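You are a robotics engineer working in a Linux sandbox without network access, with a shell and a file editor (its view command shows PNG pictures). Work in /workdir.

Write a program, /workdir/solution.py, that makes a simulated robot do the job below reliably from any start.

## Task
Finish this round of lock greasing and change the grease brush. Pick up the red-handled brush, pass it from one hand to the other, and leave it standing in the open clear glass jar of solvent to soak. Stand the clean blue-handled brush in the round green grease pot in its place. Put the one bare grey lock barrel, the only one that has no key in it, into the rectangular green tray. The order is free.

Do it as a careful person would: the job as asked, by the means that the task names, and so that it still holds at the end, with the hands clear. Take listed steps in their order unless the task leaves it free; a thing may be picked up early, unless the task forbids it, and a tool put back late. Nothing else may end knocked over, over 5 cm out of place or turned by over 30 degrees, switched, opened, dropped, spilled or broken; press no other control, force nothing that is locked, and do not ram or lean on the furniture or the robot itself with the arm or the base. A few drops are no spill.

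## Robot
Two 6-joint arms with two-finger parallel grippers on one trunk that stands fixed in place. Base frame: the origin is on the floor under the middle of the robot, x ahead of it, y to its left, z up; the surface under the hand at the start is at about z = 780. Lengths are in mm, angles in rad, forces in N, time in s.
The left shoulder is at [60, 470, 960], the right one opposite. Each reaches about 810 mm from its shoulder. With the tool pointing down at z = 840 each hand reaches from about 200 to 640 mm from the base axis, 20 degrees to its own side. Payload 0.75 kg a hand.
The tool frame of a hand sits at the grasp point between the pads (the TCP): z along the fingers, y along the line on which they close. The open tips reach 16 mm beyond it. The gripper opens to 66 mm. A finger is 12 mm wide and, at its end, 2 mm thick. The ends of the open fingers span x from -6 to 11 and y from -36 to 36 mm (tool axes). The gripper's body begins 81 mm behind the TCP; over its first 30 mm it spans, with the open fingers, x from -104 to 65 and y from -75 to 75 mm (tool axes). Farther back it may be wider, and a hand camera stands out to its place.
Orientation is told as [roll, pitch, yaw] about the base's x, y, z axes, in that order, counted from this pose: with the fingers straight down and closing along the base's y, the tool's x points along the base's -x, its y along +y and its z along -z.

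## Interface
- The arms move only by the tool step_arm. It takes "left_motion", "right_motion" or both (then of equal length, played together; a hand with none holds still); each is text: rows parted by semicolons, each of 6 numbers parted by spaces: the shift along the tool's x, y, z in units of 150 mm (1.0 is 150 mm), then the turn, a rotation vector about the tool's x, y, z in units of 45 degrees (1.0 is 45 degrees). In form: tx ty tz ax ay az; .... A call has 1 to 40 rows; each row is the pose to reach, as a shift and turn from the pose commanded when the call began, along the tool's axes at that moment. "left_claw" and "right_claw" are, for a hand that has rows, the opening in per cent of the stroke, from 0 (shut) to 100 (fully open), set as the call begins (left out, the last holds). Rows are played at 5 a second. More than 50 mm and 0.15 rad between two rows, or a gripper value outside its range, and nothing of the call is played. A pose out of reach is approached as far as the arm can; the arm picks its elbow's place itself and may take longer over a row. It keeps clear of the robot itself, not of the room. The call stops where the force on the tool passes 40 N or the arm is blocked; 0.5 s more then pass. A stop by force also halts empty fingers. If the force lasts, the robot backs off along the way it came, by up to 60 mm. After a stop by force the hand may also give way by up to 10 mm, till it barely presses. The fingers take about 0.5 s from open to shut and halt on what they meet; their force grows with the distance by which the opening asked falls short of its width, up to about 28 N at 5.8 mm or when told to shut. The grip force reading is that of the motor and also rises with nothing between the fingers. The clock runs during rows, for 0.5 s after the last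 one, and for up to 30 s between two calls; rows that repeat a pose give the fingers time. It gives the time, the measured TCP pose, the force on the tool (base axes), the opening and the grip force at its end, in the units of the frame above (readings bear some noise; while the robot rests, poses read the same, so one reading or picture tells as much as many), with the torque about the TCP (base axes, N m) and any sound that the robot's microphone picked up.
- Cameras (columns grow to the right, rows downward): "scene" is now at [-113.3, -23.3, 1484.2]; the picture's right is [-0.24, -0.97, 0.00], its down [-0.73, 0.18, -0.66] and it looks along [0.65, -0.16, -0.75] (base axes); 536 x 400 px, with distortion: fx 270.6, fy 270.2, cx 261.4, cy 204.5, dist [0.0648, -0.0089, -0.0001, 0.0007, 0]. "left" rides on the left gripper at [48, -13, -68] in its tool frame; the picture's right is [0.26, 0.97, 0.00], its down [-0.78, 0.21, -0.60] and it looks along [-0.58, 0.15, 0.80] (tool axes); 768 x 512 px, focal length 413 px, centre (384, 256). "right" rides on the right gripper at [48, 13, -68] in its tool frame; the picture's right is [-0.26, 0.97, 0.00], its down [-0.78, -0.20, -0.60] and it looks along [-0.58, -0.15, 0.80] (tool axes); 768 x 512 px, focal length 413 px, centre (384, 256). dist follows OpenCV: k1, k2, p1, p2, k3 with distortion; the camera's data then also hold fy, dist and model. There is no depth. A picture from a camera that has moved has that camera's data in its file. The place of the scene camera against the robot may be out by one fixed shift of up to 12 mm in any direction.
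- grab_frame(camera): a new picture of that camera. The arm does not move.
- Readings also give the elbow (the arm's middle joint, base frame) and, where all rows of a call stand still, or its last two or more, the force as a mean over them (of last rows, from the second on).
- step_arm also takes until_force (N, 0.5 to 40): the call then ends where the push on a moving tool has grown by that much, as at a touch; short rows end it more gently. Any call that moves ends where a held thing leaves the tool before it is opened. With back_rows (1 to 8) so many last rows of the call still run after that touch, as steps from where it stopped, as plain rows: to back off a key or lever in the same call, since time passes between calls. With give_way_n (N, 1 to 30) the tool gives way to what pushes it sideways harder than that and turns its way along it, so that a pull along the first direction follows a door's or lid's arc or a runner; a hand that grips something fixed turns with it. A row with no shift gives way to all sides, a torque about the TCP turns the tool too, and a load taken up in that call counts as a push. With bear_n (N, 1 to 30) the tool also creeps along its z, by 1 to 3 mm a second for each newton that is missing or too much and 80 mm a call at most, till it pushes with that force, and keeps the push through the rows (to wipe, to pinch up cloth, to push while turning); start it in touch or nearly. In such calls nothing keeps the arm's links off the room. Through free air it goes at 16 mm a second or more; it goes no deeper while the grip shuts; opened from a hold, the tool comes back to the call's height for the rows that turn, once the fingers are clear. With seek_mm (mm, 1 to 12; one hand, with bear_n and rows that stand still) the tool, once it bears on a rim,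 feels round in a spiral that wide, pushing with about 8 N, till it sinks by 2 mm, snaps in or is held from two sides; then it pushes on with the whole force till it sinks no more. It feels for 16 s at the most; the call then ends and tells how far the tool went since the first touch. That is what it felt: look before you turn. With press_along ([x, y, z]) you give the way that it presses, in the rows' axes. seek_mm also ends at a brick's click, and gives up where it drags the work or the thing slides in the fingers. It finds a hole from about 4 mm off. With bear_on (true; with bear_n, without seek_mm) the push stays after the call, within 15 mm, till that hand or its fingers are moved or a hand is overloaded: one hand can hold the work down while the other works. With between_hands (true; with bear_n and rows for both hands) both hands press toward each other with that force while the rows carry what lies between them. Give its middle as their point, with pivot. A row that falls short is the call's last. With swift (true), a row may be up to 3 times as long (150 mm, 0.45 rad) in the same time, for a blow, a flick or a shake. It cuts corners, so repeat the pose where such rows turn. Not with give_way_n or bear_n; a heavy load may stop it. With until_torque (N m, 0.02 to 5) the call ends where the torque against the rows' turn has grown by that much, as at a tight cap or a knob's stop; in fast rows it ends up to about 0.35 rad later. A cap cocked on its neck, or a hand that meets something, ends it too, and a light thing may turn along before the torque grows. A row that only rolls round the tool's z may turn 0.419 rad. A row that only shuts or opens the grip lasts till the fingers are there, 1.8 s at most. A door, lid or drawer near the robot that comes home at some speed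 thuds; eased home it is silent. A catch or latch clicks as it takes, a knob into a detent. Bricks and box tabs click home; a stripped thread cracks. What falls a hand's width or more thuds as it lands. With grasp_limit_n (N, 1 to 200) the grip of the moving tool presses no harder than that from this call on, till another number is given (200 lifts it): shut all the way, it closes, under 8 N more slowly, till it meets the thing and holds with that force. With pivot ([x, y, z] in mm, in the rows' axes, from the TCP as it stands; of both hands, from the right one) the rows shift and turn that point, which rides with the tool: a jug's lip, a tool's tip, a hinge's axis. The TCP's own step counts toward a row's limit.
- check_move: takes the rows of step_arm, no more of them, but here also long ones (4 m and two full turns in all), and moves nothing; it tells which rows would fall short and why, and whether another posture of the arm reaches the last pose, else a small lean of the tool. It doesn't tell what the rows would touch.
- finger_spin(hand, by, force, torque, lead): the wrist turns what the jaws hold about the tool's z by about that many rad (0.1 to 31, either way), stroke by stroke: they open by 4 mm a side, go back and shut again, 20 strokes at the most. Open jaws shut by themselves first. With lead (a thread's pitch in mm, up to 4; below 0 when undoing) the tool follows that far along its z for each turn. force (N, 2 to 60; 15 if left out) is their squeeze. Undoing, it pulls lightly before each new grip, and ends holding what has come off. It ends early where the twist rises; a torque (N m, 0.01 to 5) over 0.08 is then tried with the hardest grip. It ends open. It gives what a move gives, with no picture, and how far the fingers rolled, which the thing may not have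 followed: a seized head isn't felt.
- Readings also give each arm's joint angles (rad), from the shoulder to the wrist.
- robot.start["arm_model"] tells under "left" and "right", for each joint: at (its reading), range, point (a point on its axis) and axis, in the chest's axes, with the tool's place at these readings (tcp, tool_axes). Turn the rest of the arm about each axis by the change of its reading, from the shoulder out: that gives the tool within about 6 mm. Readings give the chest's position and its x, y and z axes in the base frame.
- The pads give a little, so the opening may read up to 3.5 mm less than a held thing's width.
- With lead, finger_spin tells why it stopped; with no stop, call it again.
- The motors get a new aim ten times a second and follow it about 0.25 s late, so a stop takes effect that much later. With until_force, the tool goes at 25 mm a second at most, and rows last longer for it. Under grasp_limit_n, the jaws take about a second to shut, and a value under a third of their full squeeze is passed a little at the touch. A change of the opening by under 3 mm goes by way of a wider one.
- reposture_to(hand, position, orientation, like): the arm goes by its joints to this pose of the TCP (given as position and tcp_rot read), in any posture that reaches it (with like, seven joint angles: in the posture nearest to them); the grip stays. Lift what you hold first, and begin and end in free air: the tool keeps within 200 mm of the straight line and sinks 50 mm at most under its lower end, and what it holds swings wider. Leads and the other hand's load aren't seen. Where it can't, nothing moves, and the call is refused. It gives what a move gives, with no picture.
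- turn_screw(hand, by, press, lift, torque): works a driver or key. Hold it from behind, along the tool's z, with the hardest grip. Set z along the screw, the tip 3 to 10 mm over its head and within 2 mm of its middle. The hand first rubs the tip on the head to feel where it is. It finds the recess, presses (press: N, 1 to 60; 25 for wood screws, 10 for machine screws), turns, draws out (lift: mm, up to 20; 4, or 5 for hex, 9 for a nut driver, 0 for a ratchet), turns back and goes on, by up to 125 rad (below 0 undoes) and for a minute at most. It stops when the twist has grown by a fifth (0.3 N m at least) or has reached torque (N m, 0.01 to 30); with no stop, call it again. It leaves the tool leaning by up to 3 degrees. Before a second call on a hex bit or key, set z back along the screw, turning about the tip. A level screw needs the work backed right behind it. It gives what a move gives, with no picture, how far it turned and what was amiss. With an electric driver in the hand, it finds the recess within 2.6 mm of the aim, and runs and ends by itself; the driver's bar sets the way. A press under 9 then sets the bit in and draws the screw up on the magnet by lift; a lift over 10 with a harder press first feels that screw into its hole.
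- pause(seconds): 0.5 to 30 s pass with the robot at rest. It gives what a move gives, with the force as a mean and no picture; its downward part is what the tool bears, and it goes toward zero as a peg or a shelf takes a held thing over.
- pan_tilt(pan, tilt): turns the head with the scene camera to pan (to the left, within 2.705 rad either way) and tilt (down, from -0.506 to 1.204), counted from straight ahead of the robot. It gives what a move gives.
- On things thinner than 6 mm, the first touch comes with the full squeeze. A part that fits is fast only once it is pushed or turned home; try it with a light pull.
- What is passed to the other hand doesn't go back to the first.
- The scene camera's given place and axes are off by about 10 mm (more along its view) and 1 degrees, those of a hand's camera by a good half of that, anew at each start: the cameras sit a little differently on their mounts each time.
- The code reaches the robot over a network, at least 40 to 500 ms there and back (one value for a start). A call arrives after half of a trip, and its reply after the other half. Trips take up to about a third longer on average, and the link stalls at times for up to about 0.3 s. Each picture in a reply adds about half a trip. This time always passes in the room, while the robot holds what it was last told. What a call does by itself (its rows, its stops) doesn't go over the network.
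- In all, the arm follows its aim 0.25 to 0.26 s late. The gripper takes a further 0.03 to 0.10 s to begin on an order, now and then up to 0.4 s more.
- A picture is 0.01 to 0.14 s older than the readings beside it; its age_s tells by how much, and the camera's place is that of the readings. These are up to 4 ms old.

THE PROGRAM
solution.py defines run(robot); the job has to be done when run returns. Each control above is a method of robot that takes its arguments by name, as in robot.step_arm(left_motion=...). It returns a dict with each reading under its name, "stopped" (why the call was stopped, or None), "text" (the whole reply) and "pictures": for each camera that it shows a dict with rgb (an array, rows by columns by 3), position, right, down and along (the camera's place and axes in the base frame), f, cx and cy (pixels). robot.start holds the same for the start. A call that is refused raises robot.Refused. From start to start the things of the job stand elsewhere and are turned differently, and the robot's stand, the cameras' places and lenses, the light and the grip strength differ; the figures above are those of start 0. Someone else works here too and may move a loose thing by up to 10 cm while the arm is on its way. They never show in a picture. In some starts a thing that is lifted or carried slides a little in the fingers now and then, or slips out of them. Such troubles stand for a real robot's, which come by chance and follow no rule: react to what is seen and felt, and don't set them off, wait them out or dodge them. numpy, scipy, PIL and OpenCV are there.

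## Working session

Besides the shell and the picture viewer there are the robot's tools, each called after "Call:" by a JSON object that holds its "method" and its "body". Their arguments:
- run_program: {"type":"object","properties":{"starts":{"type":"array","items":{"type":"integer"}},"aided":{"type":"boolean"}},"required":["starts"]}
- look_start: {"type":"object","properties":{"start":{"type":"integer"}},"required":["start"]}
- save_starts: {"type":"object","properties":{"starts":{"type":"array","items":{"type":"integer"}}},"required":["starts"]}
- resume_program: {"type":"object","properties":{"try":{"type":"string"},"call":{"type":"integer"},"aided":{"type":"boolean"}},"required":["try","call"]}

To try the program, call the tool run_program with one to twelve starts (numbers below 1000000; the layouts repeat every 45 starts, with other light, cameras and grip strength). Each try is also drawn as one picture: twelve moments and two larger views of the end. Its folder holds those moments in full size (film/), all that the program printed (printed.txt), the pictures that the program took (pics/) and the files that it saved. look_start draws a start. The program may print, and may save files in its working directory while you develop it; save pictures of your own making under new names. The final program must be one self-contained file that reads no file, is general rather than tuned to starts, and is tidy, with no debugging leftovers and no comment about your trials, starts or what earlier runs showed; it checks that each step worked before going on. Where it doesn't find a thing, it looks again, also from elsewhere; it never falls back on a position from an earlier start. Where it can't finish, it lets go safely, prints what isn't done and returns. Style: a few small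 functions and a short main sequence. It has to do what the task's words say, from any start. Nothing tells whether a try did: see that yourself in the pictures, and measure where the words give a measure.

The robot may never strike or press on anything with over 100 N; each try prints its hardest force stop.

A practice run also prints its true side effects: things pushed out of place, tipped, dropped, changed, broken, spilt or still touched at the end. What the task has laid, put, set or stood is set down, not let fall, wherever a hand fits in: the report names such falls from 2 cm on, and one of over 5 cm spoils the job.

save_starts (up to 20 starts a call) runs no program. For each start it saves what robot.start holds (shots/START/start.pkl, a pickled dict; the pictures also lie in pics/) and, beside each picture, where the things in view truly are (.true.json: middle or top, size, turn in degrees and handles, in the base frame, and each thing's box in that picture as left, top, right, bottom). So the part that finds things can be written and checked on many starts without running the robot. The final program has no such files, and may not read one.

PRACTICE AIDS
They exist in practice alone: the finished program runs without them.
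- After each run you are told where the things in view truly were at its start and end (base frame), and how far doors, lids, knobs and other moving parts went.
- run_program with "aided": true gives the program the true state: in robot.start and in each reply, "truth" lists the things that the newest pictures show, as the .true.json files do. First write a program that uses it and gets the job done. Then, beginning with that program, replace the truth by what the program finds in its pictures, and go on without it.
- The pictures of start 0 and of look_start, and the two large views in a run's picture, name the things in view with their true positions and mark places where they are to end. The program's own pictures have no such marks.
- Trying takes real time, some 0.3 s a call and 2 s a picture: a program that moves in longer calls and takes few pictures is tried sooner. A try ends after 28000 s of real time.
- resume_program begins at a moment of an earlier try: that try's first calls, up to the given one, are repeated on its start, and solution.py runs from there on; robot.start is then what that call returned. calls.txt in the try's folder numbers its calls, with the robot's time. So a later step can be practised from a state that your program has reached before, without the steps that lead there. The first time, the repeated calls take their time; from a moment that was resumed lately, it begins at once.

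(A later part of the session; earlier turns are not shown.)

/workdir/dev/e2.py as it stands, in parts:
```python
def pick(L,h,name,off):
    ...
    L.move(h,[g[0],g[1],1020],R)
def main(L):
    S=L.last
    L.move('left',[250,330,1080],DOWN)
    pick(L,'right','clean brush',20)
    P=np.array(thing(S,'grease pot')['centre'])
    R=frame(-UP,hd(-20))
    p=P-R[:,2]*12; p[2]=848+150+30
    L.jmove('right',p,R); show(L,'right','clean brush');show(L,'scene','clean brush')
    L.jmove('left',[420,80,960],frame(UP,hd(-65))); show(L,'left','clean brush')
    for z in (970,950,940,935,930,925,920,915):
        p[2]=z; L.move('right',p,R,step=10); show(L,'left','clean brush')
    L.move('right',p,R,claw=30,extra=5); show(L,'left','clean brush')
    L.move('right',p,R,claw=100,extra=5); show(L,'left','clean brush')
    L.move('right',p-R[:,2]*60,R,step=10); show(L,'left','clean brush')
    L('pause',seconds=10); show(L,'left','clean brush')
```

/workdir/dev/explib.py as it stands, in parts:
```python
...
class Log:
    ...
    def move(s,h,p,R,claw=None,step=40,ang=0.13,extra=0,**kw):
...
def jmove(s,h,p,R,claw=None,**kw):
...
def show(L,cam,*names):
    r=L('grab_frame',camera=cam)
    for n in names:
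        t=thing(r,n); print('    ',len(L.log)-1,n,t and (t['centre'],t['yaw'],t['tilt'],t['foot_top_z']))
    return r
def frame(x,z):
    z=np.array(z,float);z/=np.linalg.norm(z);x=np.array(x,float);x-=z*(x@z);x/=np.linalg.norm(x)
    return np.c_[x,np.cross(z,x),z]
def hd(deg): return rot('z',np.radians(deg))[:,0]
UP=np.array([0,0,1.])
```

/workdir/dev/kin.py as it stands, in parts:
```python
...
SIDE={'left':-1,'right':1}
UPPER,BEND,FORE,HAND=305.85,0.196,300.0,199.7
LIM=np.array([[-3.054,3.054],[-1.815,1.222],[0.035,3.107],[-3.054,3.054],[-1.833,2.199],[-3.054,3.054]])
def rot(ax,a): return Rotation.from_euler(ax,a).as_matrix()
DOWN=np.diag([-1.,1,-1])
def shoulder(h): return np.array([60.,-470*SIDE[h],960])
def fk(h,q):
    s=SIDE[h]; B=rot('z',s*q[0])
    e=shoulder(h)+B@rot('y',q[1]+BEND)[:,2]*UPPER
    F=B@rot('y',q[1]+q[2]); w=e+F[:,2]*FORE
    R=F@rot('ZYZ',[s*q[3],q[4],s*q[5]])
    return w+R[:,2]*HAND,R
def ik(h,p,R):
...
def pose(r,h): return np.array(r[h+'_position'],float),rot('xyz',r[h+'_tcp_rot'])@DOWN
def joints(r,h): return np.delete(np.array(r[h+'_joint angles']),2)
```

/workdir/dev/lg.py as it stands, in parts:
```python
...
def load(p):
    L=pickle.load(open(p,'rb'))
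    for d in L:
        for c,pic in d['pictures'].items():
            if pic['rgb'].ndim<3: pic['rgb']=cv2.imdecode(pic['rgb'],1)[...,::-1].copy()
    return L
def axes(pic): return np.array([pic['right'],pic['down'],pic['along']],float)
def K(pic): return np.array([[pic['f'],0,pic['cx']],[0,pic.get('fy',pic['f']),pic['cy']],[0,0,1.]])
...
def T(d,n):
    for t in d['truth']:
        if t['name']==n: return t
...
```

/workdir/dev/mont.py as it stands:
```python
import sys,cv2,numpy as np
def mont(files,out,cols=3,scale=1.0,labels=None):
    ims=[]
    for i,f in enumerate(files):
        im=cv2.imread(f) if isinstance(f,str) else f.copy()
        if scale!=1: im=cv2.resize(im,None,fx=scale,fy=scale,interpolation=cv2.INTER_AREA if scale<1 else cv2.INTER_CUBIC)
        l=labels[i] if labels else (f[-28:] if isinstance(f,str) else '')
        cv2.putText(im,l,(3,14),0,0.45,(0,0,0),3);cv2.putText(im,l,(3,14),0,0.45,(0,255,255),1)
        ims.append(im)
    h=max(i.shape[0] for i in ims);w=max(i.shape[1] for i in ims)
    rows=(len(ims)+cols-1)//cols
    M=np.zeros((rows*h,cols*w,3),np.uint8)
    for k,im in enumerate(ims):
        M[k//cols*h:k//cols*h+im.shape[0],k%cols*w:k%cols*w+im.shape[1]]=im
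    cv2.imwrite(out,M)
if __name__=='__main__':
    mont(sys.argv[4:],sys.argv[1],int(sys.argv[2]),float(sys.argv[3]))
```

View /workdir/pics/m1.png

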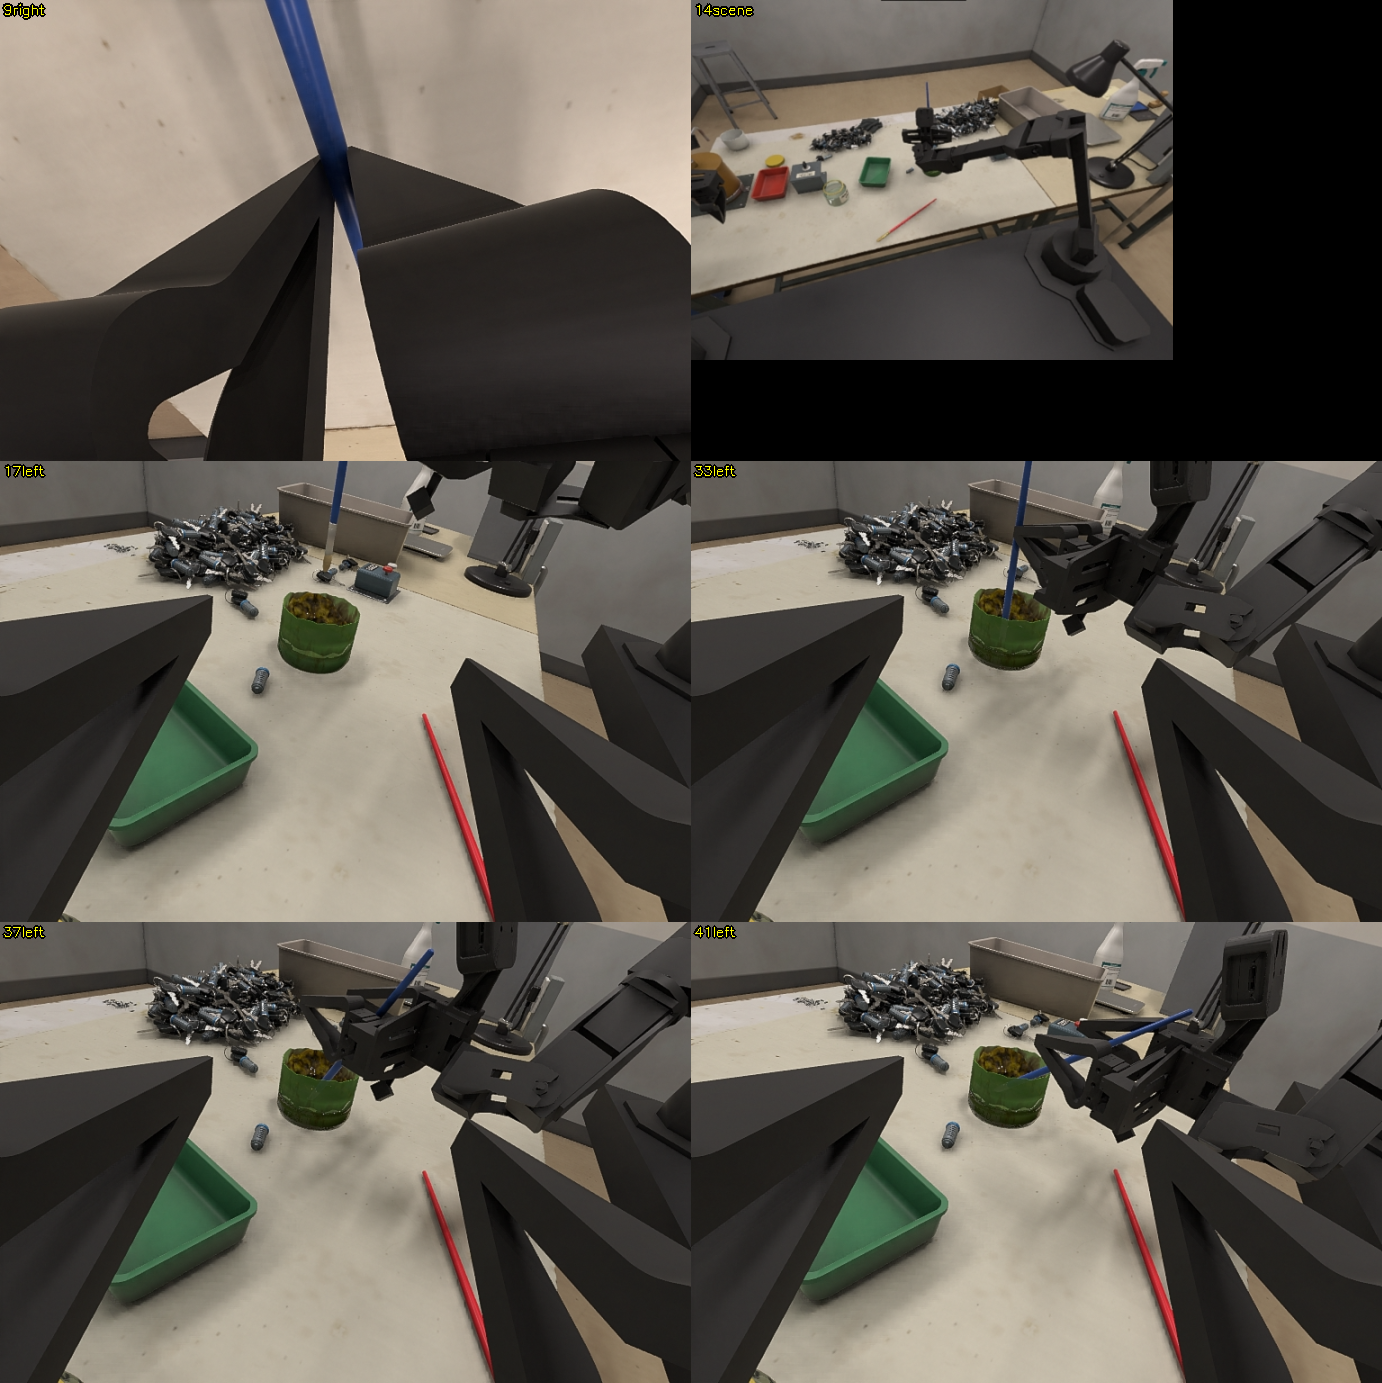

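```bash
cd /workdir; python3 - <<'E'
s=open('dev/e2.py').read()
open('dev/explib.py','a').write(s[:s.index('def main')])
E
cat > dev/e3.py <<'E'
def main(L):
    S=L.last
    L.move('left',[250,400,1080],DOWN)
    L('pan_tilt',pan=-0.1,tilt=0.75)
    pick(L,'right','grease brush',10)
    show(L,'scene','grease brush')
    rng=np.random.default_rng(0)
    n=0
    while n<36:
        p=np.array([rng.uniform(350,550),rng.uniform(-250,50),rng.uniform(1000,1080)])
        if n<10: R=rot('z',rng.uniform(-3,3))@rot('xy',rng.normal(0,.15,2))@DOWN; p[2]-=60
        elif n<24: R=frame(-UP,hd(rng.uniform(-40,120))-UP*rng.uniform(0,.6))
        else: R=frame(UP,hd(rng.uniform(-40,20))-UP*rng.uniform(0,.6))
        q=ik('right',p,R)
        if not q or not ((q[0]>LIM[:,0]+.2).all() and (q[0]<LIM[:,1]-.2).all()) or q[0][4]<.5 or q[0][2]<.7: continue
        n+=1
        r=L.jmove('right',p,R)
        if np.linalg.norm(pose(r,'right')[0]-p)>30: L.cmd['right']=pose(r,'right')
        show(L,'scene','grease brush')
E
cat dev/kin.py dev/explib.py dev/e3.py > solution.py
```

```text
(no output)
```

Call:
{"method": "run_program", "body": {"starts": [0,2,4], "aided": true}}

```text
start 0: the program ran to its end; ended at 242 s after 105 calls; force stops 0; side effects: brush is still touched; picture: runs/007_start0/film.png
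truly, at the start (base frame, mm): grease brush middle [341.0, -83.0, 784.0], turned 117.0 degrees; wash jar middle [495.0, 148.0, 821.0], turned 1.0 degrees; clean brush middle [432.0, -348.0, 784.0], turned 88.0 degrees; grease pot middle [550.0, -228.0, 814.0], turned 119.0 degrees; lock barrel middle [566.0, -136.0, 786.0], turned 112.0 degrees; parts tray middle [579.0, -3.0, 797.0], turned 161.0 degrees; sample key middle [610.0, 240.0, 855.0], turned 90.0 degrees; test lock middle [610.0, 246.0, 832.0], turned to 0.0 degrees (shut 0.0, open 90.0)
truly, at the end (base frame, mm): grease brush middle [497.0, -22.0, 1070.0], turned 5.0 degrees; wash jar middle [495.0, 148.0, 821.0], turned 1.0 degrees; clean brush middle [432.0, -348.0, 784.0], turned 88.0 degrees; grease pot middle [550.0, -228.0, 814.0], turned 119.0 degrees; parts tray middle [579.0, -3.0, 797.0], turned 161.0 degrees; sample key middle [610.0, 240.0, 855.0], turned 90.0 degrees; test lock middle [610.0, 246.0, 832.0], turned to 0.0 degrees (shut 0.0, open 90.0); key pair middle [795.0, 44.0, 808.0], turned 15.0 degrees; lock set middle [787.0, 20.0, 795.0], turned 104.0 degrees; key pair middle [779.0, 88.0, 788.0], turned -102.0 degrees; key pair middle [810.0, 29.0, 788.0], turned -30.0 degrees; torn-seal barrel middle [736.0, 183.0, 786.0], turned -67.0 degrees; lock set middle [695.0, -286.0, 789.0], turned 150.0 degrees; key pair middle [817.0, 71.0, 795.0], turned 38.0 degrees; lock set middle [783.0, 126.0, 795.0], turned -51.0 degrees; key middle [728.0, 205.0, 791.0], turned -66.0 degrees
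truly, parts that move: test lock turns from 0 (shut) to 90 (open) degrees: 0 at the start, 0 to 0 on the way, 0 at the end; grease pump slides from 0 (shut) to 22 (open) mm: -0 at the start, -0 to -0 on the way, -0 at the end; count key slides from 0 (shut) to 6 (open) mm: -0 at the start, -0 to -0 on the way, -0 at the end; spare key turns from -30 (shut) to 150 (open) degrees: -0 at the start, -0 to -0 on the way, -0 at the end
1034.] err [  0.3   3.5 -13.2] [-0.8  0.9  0.2] F [6.8, 15.2, -2.8] w 4.6 28.1 q [ 1.28  0.36  1.66 -1.27  1.39 -1.18] None
     84 grease brush ([379.0, -95.0, 1036.0], -8.0, 60, [927.0, 1145.0])
85 right J t 206.9 to [ 375.   30. 1055.] err [-1.9 -2.6  1.5] [ 0.2  0.  -0.1] F [-6.2, -17.5, -2.1] w 4.6 27.8 q [ 1.28  0.48  1.24 -1.1   1.1  -1.64] None
     86 grease brush ([386.0, 40.0, 1066.0], 14.0, 54, [969.0, 1163.0])
87 right J t 211.2 to [ 467. -238. 1057.] err [  0.    3.6 -13.9] [-0.6  1.2  0.1] F [9.4, 12.4, -0.6] w 4.6 28.2 q [ 0.83  0.04  1.96 -1.29  0.84 -1.43] None
     88 grease brush ([484.0, -224.0, 1053.0], 1.0, 53, [956.0, 1151.0])
90 right J t 217.9 to [ 456.   -6. 1080.] err [ 1.9 -0.8 -1.8] [0.3 0.6 0.3] F [-0.5, -3.2, 2.7] w 4.6 28.0 q [ 1.19  0.87  0.73 -1.46  1.52 -1.55] None
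     91 grease brush ([465.0, -2.0, 1097.0], -13.0, 71, [974.0, 1220.0])
92 right J t 221.4 to [ 428.  -24. 1035.] err [  0.8   1.6 -21. ] [-1.5  1.  -0.5] F [7.5, 19.1, -5.6] w 4.6 27.9 q [ 1.22  0.64  1.39 -1.6   1.3  -1.15] None
     93 grease brush ([437.0, -9.0, 1031.0], 8.0, 70, [908.0, 1155.0])
94 right J t 225.8 to [ 495. -166. 1015.] err [  1.3   1.2 -14.7] [-0.3  1.4  0.1] F [10.6, 11.5, -5.7] w 4.6 28.1 q [ 0.81  0.21  1.97 -1.86  0.59 -0.99] None
     95 grease brush ([509.0, -146.0, 1010.0], 20.0, 57, [906.0, 1115.0])
96 right J t 230.7 to [ 447.   20. 1007.] err [-0.6 -0.5 -0.4] [0.3 0.4 0.6] F [-5.5, -17.5, 1.6] w 4.6 28.5 q [ 1.19  0.69  1.25 -1.52  1.11 -1.25] None
     97 grease brush ([455.0, 33.0, 1023.0], 9.0, 65, [906.0, 1139.0])
98 right J t 233.6 to [ 385.  -48. 1029.] err [  0.2   3.  -21.7] [-2.   0.6  0.6] F [1.9, 1.6, -9.0] w 4.6 28.3 q [ 1.25  0.61  1.18 -1.06  1.5  -1.4 ] None
     99 grease brush ([400.0, -41.0, 1019.0], -14.0, 52, [926.0, 1112.0])
100 right J t 235.6 to [ 390.  -96. 1002.] err [ -1.2   4.5 -16.5] [-1.3  0.9  0.6] F [7.5, 20.1, -5.3] w 4.6 28.0 q [ 1.21  0.59  1.31 -1.06  1.56 -1.23] None
     101 grease brush ([404.0, -90.0, 998.0], -24.0, 53, [903.0, 1093.0])
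102 right J t 239.1 to [ 508.  -83. 1018.] err [-2.6  0.6  2.9] [ 1.1  0.1 -0.1] F [-0.8, 2.2, 4.9] w 4.6 28.0 q [ 1.03  0.61  1.49 -1.78  1.2  -0.99] None
     103 grease brush ([513.0, -66.0, 1040.0], 2.0, 74, [914.0, 1165.0])
104 right J t 241.2 to [ 493.  -35. 1052.] err [-2.3 -1.5 -0.7] [ 0.4  0.2 -0.1] F [-8.0, -15.4, 0.3] w 4.6 27.9 q [ 1.09  0.62  1.32 -1.68  1.16 -1.18] None
     105 grease brush ([497.0, -22.0, 1070.0], 5.0, 72, [946.0, 1194.0])

start 2: the program ran to its end; ended at 235 s after 105 calls; force stops 0; side effects: brush is still touched; picture: runs/007_start2/film.png
truly, at the start (base frame, mm): grease brush middle [411.0, -212.0, 784.0], turned -88.0 degrees; wash jar middle [388.0, 147.0, 821.0], turned -70.0 degrees; clean brush middle [302.0, -123.0, 784.0], turned -77.0 degrees; grease pot middle [544.0, -272.0, 814.0], turned 45.0 degrees; lock barrel middle [566.0, -86.0, 786.0], turned 112.0 degrees; parts tray middle [556.0, 125.0, 797.0], turned 122.0 degrees; zero key middle [554.0, -464.0, 830.0], slid to -0.0 (shut 0.0, open 6.0); count key middle [554.0, -493.0, 830.0], slid to -0.0 (shut 0.0, open 6.0); lock set middle [695.0, -236.0, 789.0], turned 150.0 degrees
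truly, at the end (base frame, mm): grease brush middle [503.0, -45.0, 1086.0], turned -90.0 degrees; wash jar middle [388.0, 147.0, 821.0], turned -70.0 degrees; clean brush middle [302.0, -123.0, 784.0], turned -77.0 degrees; grease pot middle [544.0, -272.0, 814.0], turned 45.0 degrees; lock barrel middle [566.0, -86.0, 786.0], turned 112.0 degrees; parts tray middle [556.0, 125.0, 797.0], turned 122.0 degrees; lock set middle [695.0, -236.0, 789.0], turned 150.0 degrees; sample key middle [610.0, 290.0, 855.0], turned 90.0 degrees; key pair middle [795.0, 94.0, 808.0], turned 15.0 degrees; lock set middle [787.0, 70.0, 795.0], turned 104.0 degrees; test lock middle [610.0, 296.0, 832.0], turned to 0.0 degrees (shut 0.0, open 90.0); key pair middle [810.0, 80.0, 788.0], turned -30.0 degrees; key pair middle [779.0, 138.0, 788.0], turned -102.0 degrees; lock set middle [754.0, -278.0, 799.0], turned 4.0 degrees; key pair middle [744.0, -297.0, 809.0], turned 79.0 degrees
truly, parts that move: zero key slides from 0 (shut) to 6 (open) mm: -0 at the start, -0 to -0 on the way, -0 at the end; count key slides from 0 (shut) to 6 (open) mm: -0 at the start, -0 to -0 on the way, -0 at the end; test lock turns from 0 (shut) to 90 (open) degrees: 0 at the start, 0 to 0 on the way, 0 at the end
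 err [-3.7  2.4  4.8] [ 0.2 -0.9 -0.3] F [7.2, 18.1, -3.0] w 6.0 33.3 q [ 1.29  0.34  1.65 -1.28  1.42 -1.17] None
     84 grease brush ([377.0, -113.0, 1045.0], -21.0, 72, [919.0, 1170.0])
85 right J t 200.7 to [ 375.   30. 1055.] err [-6.5 -4.4 21.4] [ 1.2 -1.7 -0.5] F [-7.3, -19.5, -3.9] w 6.0 33.1 q [ 1.3   0.46  1.23 -1.12  1.12 -1.64] None
     86 grease brush ([386.0, 27.0, 1080.0], 3.0, 64, [960.0, 1199.0])
87 right J t 204.9 to [ 467. -238. 1057.] err [-5.8  1.2  8.4] [ 1.1 -0.8 -0.4] F [8.9, 13.8, 0.8] w 6.0 33.2 q [ 0.85 -0.01  1.96 -1.29  0.87 -1.43] None
     88 grease brush ([479.0, -243.0, 1069.0], -13.0, 65, [948.0, 1189.0])
90 right J t 211.4 to [ 456.   -6. 1080.] err [-5.3 -2.9 21.9] [ 1.2 -1.5 -0.1] F [-9.9, -29.1, -4.7] w 6.0 32.8 q [ 1.2   0.84  0.72 -1.49  1.53 -1.55] None
     91 grease brush ([466.0, -16.0, 1111.0], -54.0, 86, [980.0, 1241.0])
92 right J t 214.8 to [ 428.  -24. 1035.] err [-2.5  0.9  2.6] [-0.4 -0.8 -0.8] F [7.9, 21.3, -3.9] w 6.0 32.9 q [ 1.23  0.61  1.38 -1.62  1.32 -1.16] None
     93 grease brush ([441.0, -28.0, 1047.0], -25.0, 87, [916.0, 1178.0])
94 right J t 219.1 to [ 495. -166. 1015.] err [-4.   1.7  7.9] [ 0.9 -0.9 -0.4] F [10.7, 14.2, -4.3] w 6.0 33.5 q [ 0.83  0.17  1.97 -1.85  0.62 -1.  ] None
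     95 grease brush ([508.0, -165.0, 1030.0], 3.0, 73, [904.0, 1156.0])
96 right J t 224.0 to [ 447.   20. 1007.] err [-2.9 -1.6 22.7] [ 1.4 -1.6 -0.2] F [-6.8, -19.7, -0.3] w 6.0 33.3 q [ 1.2   0.67  1.23 -1.54  1.14 -1.26] None
     97 grease brush ([461.0, 15.0, 1038.0], -17.0, 81, [908.0, 1168.0])
98 right J t 226.7 to [ 385.  -48. 1029.] err [-3.7  1.6 -1.1] [-1.1 -1.2 -0.1] F [0.8, -0.8, -9.2] w 6.0 33.2 q [ 1.26  0.59  1.17 -1.08  1.52 -1.4 ] None
     99 grease brush ([398.0, -55.0, 1031.0], -22.0, 63, [913.0, 1148.0])
100 right J t 228.5 to [ 390.  -96. 1002.] err [-4.   4.6  3.6] [-0.3 -1.   0.3] F [8.3, 21.9, -2.3] w 6.0 33.2 q [ 1.22  0.56  1.3  -1.08  1.58 -1.23] None
     101 grease brush ([401.0, -104.0, 1009.0], -33.0, 64, [890.0, 1128.0])
102 right J t 232.1 to [ 508.  -83. 1018.] err [-4.9 -1.4 26.7] [ 2.1 -1.7 -0.6] F [0.3, 4.2, 5.0] w 6.0 33.2 q [ 1.03  0.57  1.48 -1.79  1.22 -1.01] None
     103 grease brush ([517.0, -90.0, 1056.0], -127.0, 92, [925.0, 1186.0])
104 right J t 234.0 to [ 493.  -35. 1052.] err [-5.  -5.3 23.8] [ 1.4 -1.6 -0.6] F [-9.7, -18.9, -0.4] w 6.0 33.0 q [ 1.1   0.58  1.32 -1.7   1.18 -1.19] None
     105 grease brush ([503.0, -45.0, 1086.0], -90.0, 90, [955.0, 1216.0])

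start 4: the program ran to its end; ended at 230 s after 107 calls; force stops 0; side effects: brush is still touched; picture: runs/007_start4/film.png
truly, at the start (base frame, mm): grease brush middle [349.0, -178.0, 784.0], turned 66.0 degrees; wash jar middle [423.0, 171.0, 821.0], turned 114.0 degrees; clean brush middle [474.0, -85.0, 784.0], turned -99.0 degrees; grease pot middle [529.0, -290.0, 814.0], turned -64.0 degrees; lock barrel middle [566.0, -86.0, 786.0], turned 112.0 degrees; parts tray middle [601.0, 97.0, 797.0], turned -132.0 degrees
truly, at the end (base frame, mm): grease brush middle [502.0, -32.0, 1062.0], turned 170.0 degrees; wash jar middle [423.0, 171.0, 821.0], turned 114.0 degrees; clean brush middle [474.0, -85.0, 784.0], turned -99.0 degrees; grease pot middle [529.0, -290.0, 814.0], turned -64.0 degrees; lock barrel middle [566.0, -86.0, 786.0], turned 112.0 degrees; parts tray middle [601.0, 97.0, 797.0], turned -132.0 degrees; lock set middle [695.0, -236.0, 789.0], turned 150.0 degrees; sample key middle [610.0, 290.0, 855.0], turned 90.0 degrees; key pair middle [795.0, 94.0, 808.0], turned 15.0 degrees; test lock middle [610.0, 296.0, 832.0], turned to 0.0 degrees (shut 0.0, open 90.0); lock set middle [787.0, 70.0, 795.0], turned 104.0 degrees; key pair middle [810.0, 79.0, 788.0], turned -30.0 degrees; key pair middle [779.0, 138.0, 788.0], turned -102.0 degrees; key pair middle [829.0, 61.0, 795.0], turned 119.0 degrees; key pair middle [817.0, 121.0, 795.0], turned 38.0 degrees; lock set middle [754.0, -278.0, 799.0], turned 4.0 degrees
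truly, parts that move: test lock turns from 0 (shut) to 90 (open) degrees: 0 at the start, 0 to 0 on the way, 0 at the end; zero key slides from 0 (shut) to 6 (open) mm: -0 at the start, -0 to -0 on the way, -0 at the end; count key slides from 0 (shut) to 6 (open) mm: -0 at the start, -0 to -0 on the way, -0 at the end
.6 -15.5] [-1.2  1.1  0.1] F [6.6, 18.0, -3.1] w 5.7 32.9 q [ 1.27  0.36  1.66 -1.27  1.39 -1.18] None
     86 grease brush ([384.0, -104.0, 1031.0], -10.0, 75, [904.0, 1159.0])
87 right J t 198.7 to [ 375.   30. 1055.] err [-1.2 -3.9 -5.9] [-0.2  0.3 -0.3] F [-7.0, -20.9, -3.3] w 5.7 32.8 q [ 1.28  0.49  1.26 -1.1   1.09 -1.63] None
     88 grease brush ([390.0, 31.0, 1055.0], 11.0, 66, [935.0, 1176.0])
89 right J t 202.6 to [ 467. -238. 1057.] err [  1.7   1.9 -13.8] [-0.1  1.4  0.2] F [11.0, 12.2, -0.4] w 5.7 32.7 q [ 0.83  0.03  1.96 -1.28  0.83 -1.44] None
     90 grease brush ([488.0, -234.0, 1051.0], -2.0, 67, [930.0, 1173.0])
92 right J t 208.7 to [ 456.   -6. 1080.] err [ 1.  -1.6 -8.4] [-0.1  0.8  0.3] F [-10.6, -28.7, -2.6] w 5.7 32.8 q [ 1.19  0.86  0.76 -1.46  1.51 -1.53] None
     93 grease brush ([467.0, -8.0, 1087.0], -41.0, 89, [956.0, 1218.0])
94 right J t 211.9 to [ 428.  -24. 1035.] err [  2.5   1.2 -22.6] [-1.5  1.2 -0.3] F [7.3, 21.0, -4.0] w 5.7 33.1 q [ 1.22  0.64  1.39 -1.6   1.29 -1.15] None
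     95 grease brush ([442.0, -17.0, 1029.0], 76.0, 90, [898.0, 1160.0])
96 right J t 216.1 to [ 495. -166. 1015.] err [  0.3   2.1 -17.1] [-0.5  1.3 -0.1] F [10.5, 11.7, -4.1] w 5.7 32.8 q [ 0.82  0.22  1.97 -1.86  0.6  -0.99] None
     97 grease brush ([513.0, -152.0, 1008.0], 18.0, 74, [881.0, 1134.0])
98 right J t 220.7 to [ 447.   20. 1007.] err [ 0.1 -2.8 -6. ] [-0.3  0.5  0.2] F [-6.9, -20.2, 0.6] w 5.7 33.4 q [ 1.19  0.7   1.25 -1.52  1.11 -1.25] None
     99 grease brush ([460.0, 23.0, 1015.0], 6.0, 83, [885.0, 1145.0])
100 right J t 223.3 to [ 385.  -48. 1029.] err [  1.3   0.3 -24.7] [-1.9  0.7  0.1] F [2.9, 2.9, -6.9] w 5.7 32.8 q [ 1.24  0.61  1.19 -1.06  1.5  -1.39] None
     101 grease brush ([402.0, -50.0, 1013.0], -17.0, 66, [893.0, 1134.0])
102 right J t 224.8 to [ 390.  -96. 1002.] err [  0.    2.7 -17.9] [-1.4  1.1  0.4] F [7.0, 20.4, -2.8] w 5.7 32.7 q [ 1.21  0.59  1.32 -1.05  1.56 -1.23] None
     103 grease brush ([405.0, -99.0, 994.0], -28.0, 67, [872.0, 1116.0])
104 right J t 227.9 to [ 508.  -83. 1018.] err [-1.6 -0.8 -1.2] [ 0.9  0.3 -0. ] F [0.3, 4.4, 5.1] w 5.7 32.8 q [ 1.03  0.61  1.5  -1.79  1.2  -0.98] None
     105 grease brush ([518.0, -76.0, 1035.0], -174.0, 95, [904.0, 1165.0])
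106 right J t 229.8 to [ 493.  -35. 1052.] err [-1.7 -4.4 -6.4] [-0.3  0.5 -0.2] F [-9.1, -18.8, 0.5] w 5.7 33.1 q [ 1.09  0.62  1.34 -1.69  1.16 -1.17] None
     107 grease brush ([502.0, -32.0, 1062.0], 170.0, 92, [932.0, 1193.0])
```

```bash
cd /workdir/dev; cat > fit1.py <<'E'
from lg import *
from scipy.optimize import least_squares
np.set_printoptions(precision=1,suppress=True,linewidth=200)
for s in (0,2,4):
    L=load(f'../runs/007_start{s}/log.pkl')
    D=[]
    for i,d in enumerate(L):
        if d['call']=='grab_frame' and i>10 and T(L[i-1],'grease brush'):
            m=L[i-1];t=T(m,'grease brush')
            D.append((joints(m,'right'),pose(m,'right'),np.array(t['centre']),t))
    print('start',s,len(D))
    o=[]
    for q,(p,R),c,t in D:
        ext=t['foot_top_z'][1]-t['foot_top_z'][0]
        sn=min(1,(ext-9*np.sqrt(max(0,1-(ext/261)**2)))/261)*np.sign(R[2,0])
        u=np.r_[np.sqrt(1-sn*sn)*rot('z',np.radians(t['yaw']))[:2,0],sn]
        o.append(np.r_[R.T@(c-p),np.degrees(R.T@u)[1:]])
    o=np.array(o)
    for k in range(5): print('xyzYZ'[k],' '.join('%3.0f'%v for v in o[:,k]))
    def res(x,mode):
        r=[]
        for q,(p,R),c,t in D:
            dq=np.radians(x[3:9]).copy()
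            if mode>0:
                w=p-HAND*R[:,2]; dq[1]+=np.radians(x[9])*np.hypot(*(w-shoulder('right'))[:2])/500
                e=1e-4
                for j,k in ((2,10),(3,11),(4,12)):
                    d=np.zeros(6);d[j]=e
                    dq[j]+=-np.radians(x[k])*(fk('right',q+d)[0][2]-fk('right',q)[0][2])/e/(400 if j==2 else 200)
            p1,R1=fk('right',q+dq);p0,_=fk('right',q)
            r+=list(p+p1-p0+R1@x[:3]-c)
        return np.r_[r,x[3:]*0.3]
    for mode in (0,1):
        f=least_squares(res,np.zeros(13),args=(mode,)); print(mode,f.x,'rms',np.sqrt(np.mean(f.fun[:-10]**2)).round(2))
E
python3 fit1.py
```

```text
start 0 37
x   8  10  10  10   9   7  11   6   9   7   7  18  19  10  16  16   3   2   6  19  19  17   4   4  17  15  18  17  17  19  19  15  18  17  16  19  19
y   2   0   1  -1  -3  -2   0  -0   2  -2  -1   4  11   1   6   9  11   8  11   7  10   7  15   9   4 -11 -12  -9 -12  -7 -14 -16 -14  -8  -8 -16 -15
z  14  16  15  15  14  15  16  14  14  15  12  24  24  16  23  22  12   5  22  25  24  24  10   5  23   8   6   8   9   3   5  12   6   5   5   6   5
Y  -3  -4  -2  -2  -4  -4  -3  -4  -3  -4  -3  -2  -3  -5  -4  -2  -3  -1  -3  -3  -2  -3   1  -1  -3  -4  -3  -3  -4  -2  -3  -5  -3  -3  -3  -3  -3
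Z   1  -4   1  -3  -2   0  -3   4   7   2  -0   0  -0   6   3   5  15  17  11   9  14   8  15  18  13  11  15  15  16  15  15  17  17  17  16  17  17
0 [ 9.6 -0.1 15.   1.2  0.3 -0.5 -3.2  0.1  0.   0.   0.   0.   0. ] rms 0.65
1 [ 9.6 -0.2 15.6  1.2  0.1 -0.9 -3.3  0.1  0.   0.2  0.6  0.3  0.2] rms 0.6
start 2 37
x  12  12  12  12  12  12  12  12  12  12  12   9  10  12  11  10  14  15  13  10  11  10  14  15  11  12  11  11  11  11  10  12  11  11  12  10  11
y   0   1  -0   0   1   1   1   1   0   1   1  -1  -3  -0  -2  -2  -2  -2  -2  -2  -2  -1  -3  -2  -1   3   3   2   3   3   3   4   3   3   2   4   4
z  13  12  12  12  12  12  12  12  12  12  13   9  10  12  10  11  13  15  11  10  11  10  14  15  10  14  15  14  14  16  15  13  15  15  15  15  16
Y   2   2   1   1   1   2   1   2   2   2   1   1   1   1   2   1   2   1   3   2   2   1   2   1   2   2   1   2   2  -2   0   2   1   1   1  -2  -2
Z  -0  -1  -2  -0  -0  -1  -1  -1  -2  -1  -1   0   0  -1  -0  -1  -2  -2  -1  -1  -0  -0  -2  -2  -0  -1  -1  -1  -1  -5  -4  -1  -1  -1  -1   1  -1
0 [12.5  0.4 12.7 -0.3 -0.1  0.1  0.8 -0.1  0.   0.   0.   0.   0. ] rms 0.35
1 [12.4  0.4 12.7 -0.3 -0.   0.   0.8 -0.   0.  -0.1  0.1  0.1 -0. ] rms 0.34
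start 4 38
x   6   5   9   6  10  11   9  10   7   5   9   9  14  14  10  14  12   1   0   4  16  16  14   1  -1  15  13  18  15  16  17  18  16  17  15  17  18  17
y   3   5   3   2   2  -1  -4   5  -4   1  -5  -2   6  10  -1   6   8   4   4  10   7  10   7   7   6   5  -3  -5  -2  -5  -2  -6  -8  -6  -3  -4  -9  -8
z  14  14  14  13  14  14  13  14  14  13  14  12  20  21  17  21  19  14  10  20  22  21  21  14  10  21  12  10  12  13   8   9  15  10   9   9  11  10
Y  -1   0   0   1   1  -1  -0  -0  -0   1  -0   1   1   0  -2  -1   0  -1   1  -0  -0  -1   0  -1   1   0  -1   0  -1  -1   0   2  -1  -0   1   1  -1   0
Z   0   0  -1   1  -3  -5  -2  -2  -2   1  -4  -4  -4  -2  -2  -5  -4   1   1  -1  -5  -4  -5   2   2  -5  -4  -6  -5  -4  -7  -5  -4  -5  -5  -5  -1  -3
0 [ 8.3  0.3 15.   0.7  0.4 -0.6 -2.6  0.9 -0.   0.   0.   0.   0. ] rms 0.82
1 [ 8.2  0.2 15.8  0.7  0.2 -1.4 -2.7  0.9  0.   0.1  0.9  0.4  0.3] rms 0.68
```

```bash
cd /workdir/dev; cat > t1.py <<'E'
from lg import *
import os
def ortho(pic,z=780,x0=200,y0=-600,w=700,h=1100):
    A=K(pic)@axes(pic)
    H=A@np.c_[[1,0,0],[0,1,0],np.array([x0,y0,z])-pic['position']]
    return cv2.warpPerspective(pic['rgb'],H,(w,h),flags=cv2.INTER_LINEAR|cv2.WARP_INVERSE_MAP)
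st=[]
for s in sorted(int(x) for x in os.listdir('../shots')):
    d=pickle.load(open(f'../shots/{s}/start.pkl','rb'))
    for c in ('left','right','scene'):
        rgb=d['pictures'][c]['rgb'];g=rgb.mean(2).astype('f4');m=cv2.erode((g>np.percentile(g,75)*.9).astype('u1'),np.ones((9,9)))>0
        st.append((np.median(abs(g-cv2.blur(g,(5,5)))[m])*1.48,s,c,np.median(rgb[m],0),np.percentile(abs(cv2.Laplacian(g,5)),99.7)))
st.sort(key=lambda t:t[0])
print(st[0],st[len(st)//2],*st[-4:],sep='\n')
h=[t for t in st if t[2]!='scene']
sel=[h[-1],min(h,key=lambda t:t[3].sum()),max(h,key=lambda t:t[3].sum()),min(h,key=lambda t:t[4])]
print(*sel,sep='\n')
ims=[]
for t in sel:
    d=pickle.load(open(f'../shots/{t[1]}/start.pkl','rb'))
    rgb=d['pictures'][t[2]]['rgb'];g=rgb.mean(2).astype('f4')
    b=cv2.GaussianBlur(g,(0,0),1.2)/(1+cv2.GaussianBlur(g,(0,0),5))
    ims+=[rgb[...,::-1],cv2.cvtColor(np.clip(140+(b-1)*3000,0,255).astype('u1'),8)]
mont(ims,'../pics/m1.png',2,0.8)
E
python3 t1.py
```

```text
(np.float32(0.59201354), 36, 'right', array([255., 255., 245.]), np.float32(243.33337))
(np.float32(0.8879865), 42, 'scene', array([159., 150., 145.]), np.float32(83.66665))
(np.float32(1.0656018), 6, 'right', array([244., 243., 232.]), np.float32(332.00003))
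(np.float32(1.0853394), 10, 'scene', array([203., 188., 171.]), np.float32(153.33333))
(np.float32(1.1247919), 11, 'scene', array([220., 216., 199.]), np.float32(168.26562))
(np.float32(1.1445295), 135, 'scene', array([202., 191., 179.]), np.float32(209.66666))
(np.float32(1.0656018), 6, 'right', array([244., 243., 232.]), np.float32(332.00003))
(np.float32(0.8485339), 39, 'left', array([162., 161., 153.]), np.float32(135.66669))
(np.float32(0.59201354), 36, 'right', array([255., 255., 245.]), np.float32(243.33337))
(np.float32(0.7301312), 48, 'right', array([190., 192., 185.]), np.float32(43.333324))
```

View /workdir/pics/m1.png

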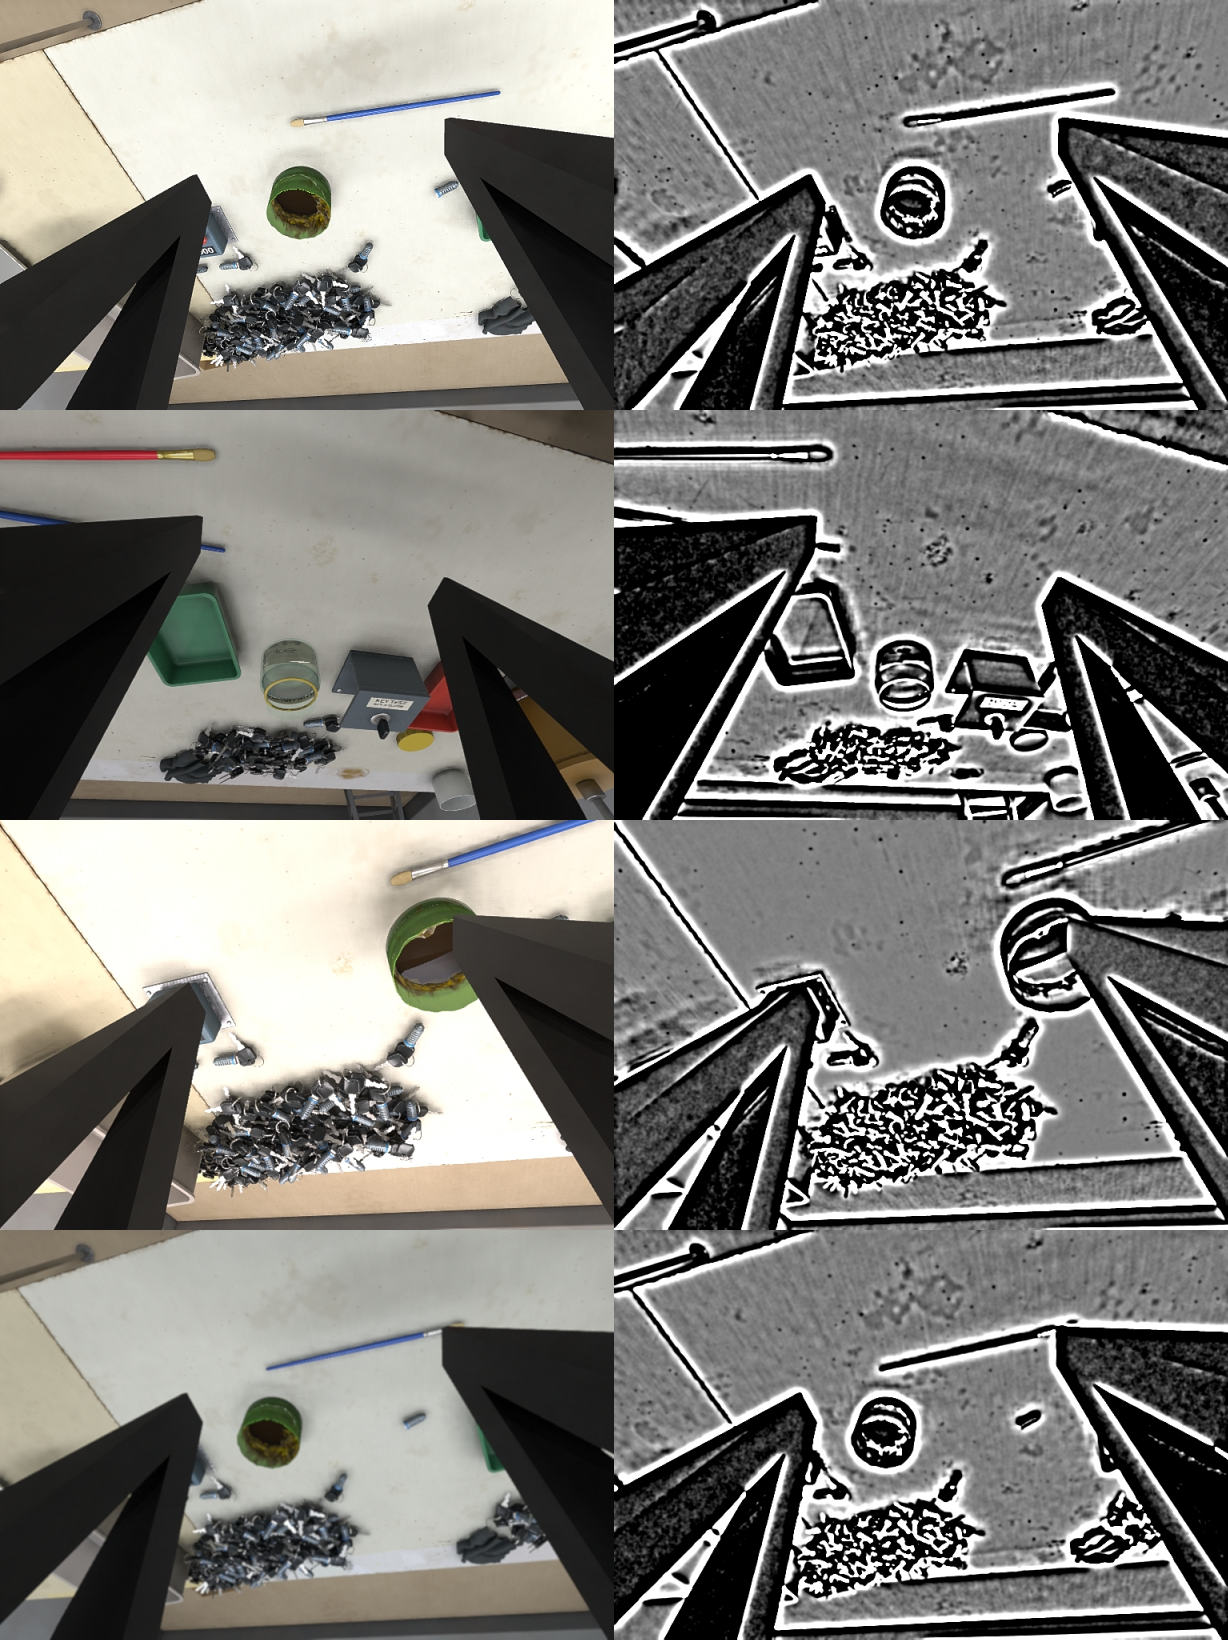

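```bash
cd /workdir; cat >> dev/explib.py <<'E'
_out=None
def print(*a):
    global _out
    if _out is None: _out=open('out.txt','w')
    _out.write(' '.join(str(x) for x in a)+'\n'); _out.flush()
E
cat > dev/e4.py <<'E'
VIEWS=[((300,-250,1060),0,0),((340,-40,1040),0,0),((380,-30,1000),-50,55),((400,-60,1020),-90,10),((450,-200,1020),-10,30),((420,-250,1020),80,0),((330,30,990),130,55),((450,-100,1000),160,15),((420,0,950),70,20),((400,-150,900),30,10)]
def view(h,v):
    s=SIDE[h]; p,yaw,lean=v
    return np.array([p[0],p[1]*s,p[2]],float),rot('z',np.radians(yaw*s))@rot('y',-np.radians(lean))@DOWN
def main(L):
    L.jmove('left',[250,400,1080],DOWN)
    L('pan_tilt',pan=0,tilt=0.85)
    for h in ('right','left'):
        for v in VIEWS:
            L.jmove(h,*view(h,v)); L('grab_frame',camera=h)
        L.jmove(h,[250,-400*SIDE[h],1080],DOWN)
    L('grab_frame',camera='scene')
E
cat dev/kin.py dev/explib.py dev/e4.py > solution.py; python3 -c "
from solution import *
import builtins
for v in VIEWS: builtins.print(ik('right',*view('right',v))[0].round(2))"
```

```text
[ 0.74 -0.11  1.7  -0.    1.55  0.74]
[0.99 0.61 0.73 0.   1.8  0.99]
Traceback (most recent call last):
  File "<string>", line 4, in <module>
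    for v in VIEWS: builtins.print(ik('right',*view('right',v))[0].round(2))
                                   ~~~~~~~~~~~~~~~~~~~~~~~~~~~~^^^
IndexError: list index out of range
```

```bash
cd /workdir; sed -i 's/rot(.y.,-np.radians(lean))/rot("y",np.radians(lean))/; s/((420,0,950),70,20)/((420,0,950),70,-10)/; s/((450,-200,1020),-10,30)/((420,-220,1020),-10,30)/; s/((330,30,990),130,55)/((330,0,990),130,55)/' dev/e4.py
cat dev/kin.py dev/explib.py dev/e4.py > solution.py; python3 -c "
from solution import *
import builtins
for v in VIEWS: builtins.print(ik('right',*view('right',v))[0].round(2))"
```

```text
[ 0.74 -0.11  1.7  -0.    1.55  0.74]
[0.99 0.61 0.73 0.   1.8  0.99]
[0.64 0.67 1.05 0.96 1.54 1.41]
[0.83 0.55 0.91 0.12 1.55 2.41]
[0.47 0.58 0.94 0.34 2.03 0.73]
[ 0.55  0.22  1.42 -0.    1.5  -0.85]
Traceback (most recent call last):
  File "<string>", line 4, in <module>
    for v in VIEWS: builtins.print(ik('right',*view('right',v))[0].round(2))
                                   ~~~~~~~~~~~~~~~~~~~~~~~~~~~~^^^
IndexError: list index out of range
```

```bash
cd /workdir; sed -i 's/((330,0,990),130,55)/((450,-130,1000),150,55)/; s/((450,-100,1000),160,15)/((500,-120,1000),170,15)/' dev/e4.py
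cat dev/kin.py dev/explib.py dev/e4.py > solution.py; python3 -c "
from solution import *
import builtins
for v in VIEWS: builtins.print(ik('right',*view('right',v))[0].round(2))"
```

```text
[ 0.74 -0.11  1.7  -0.    1.55  0.74]
[0.99 0.61 0.73 0.   1.8  0.99]
[0.64 0.67 1.05 0.96 1.54 1.41]
[0.83 0.55 0.91 0.12 1.55 2.41]
[0.47 0.58 0.94 0.34 2.03 0.73]
[ 0.55  0.22  1.42 -0.    1.5  -0.85]
[ 1.04  0.51  1.32 -0.98  1.42 -1.36]
[ 0.75  0.66  0.8  -0.21  1.52 -2.23]
[ 0.9   0.82  0.66  0.06  1.49 -0.32]
[0.74 0.57 1.28 0.04 1.46 0.21]
```

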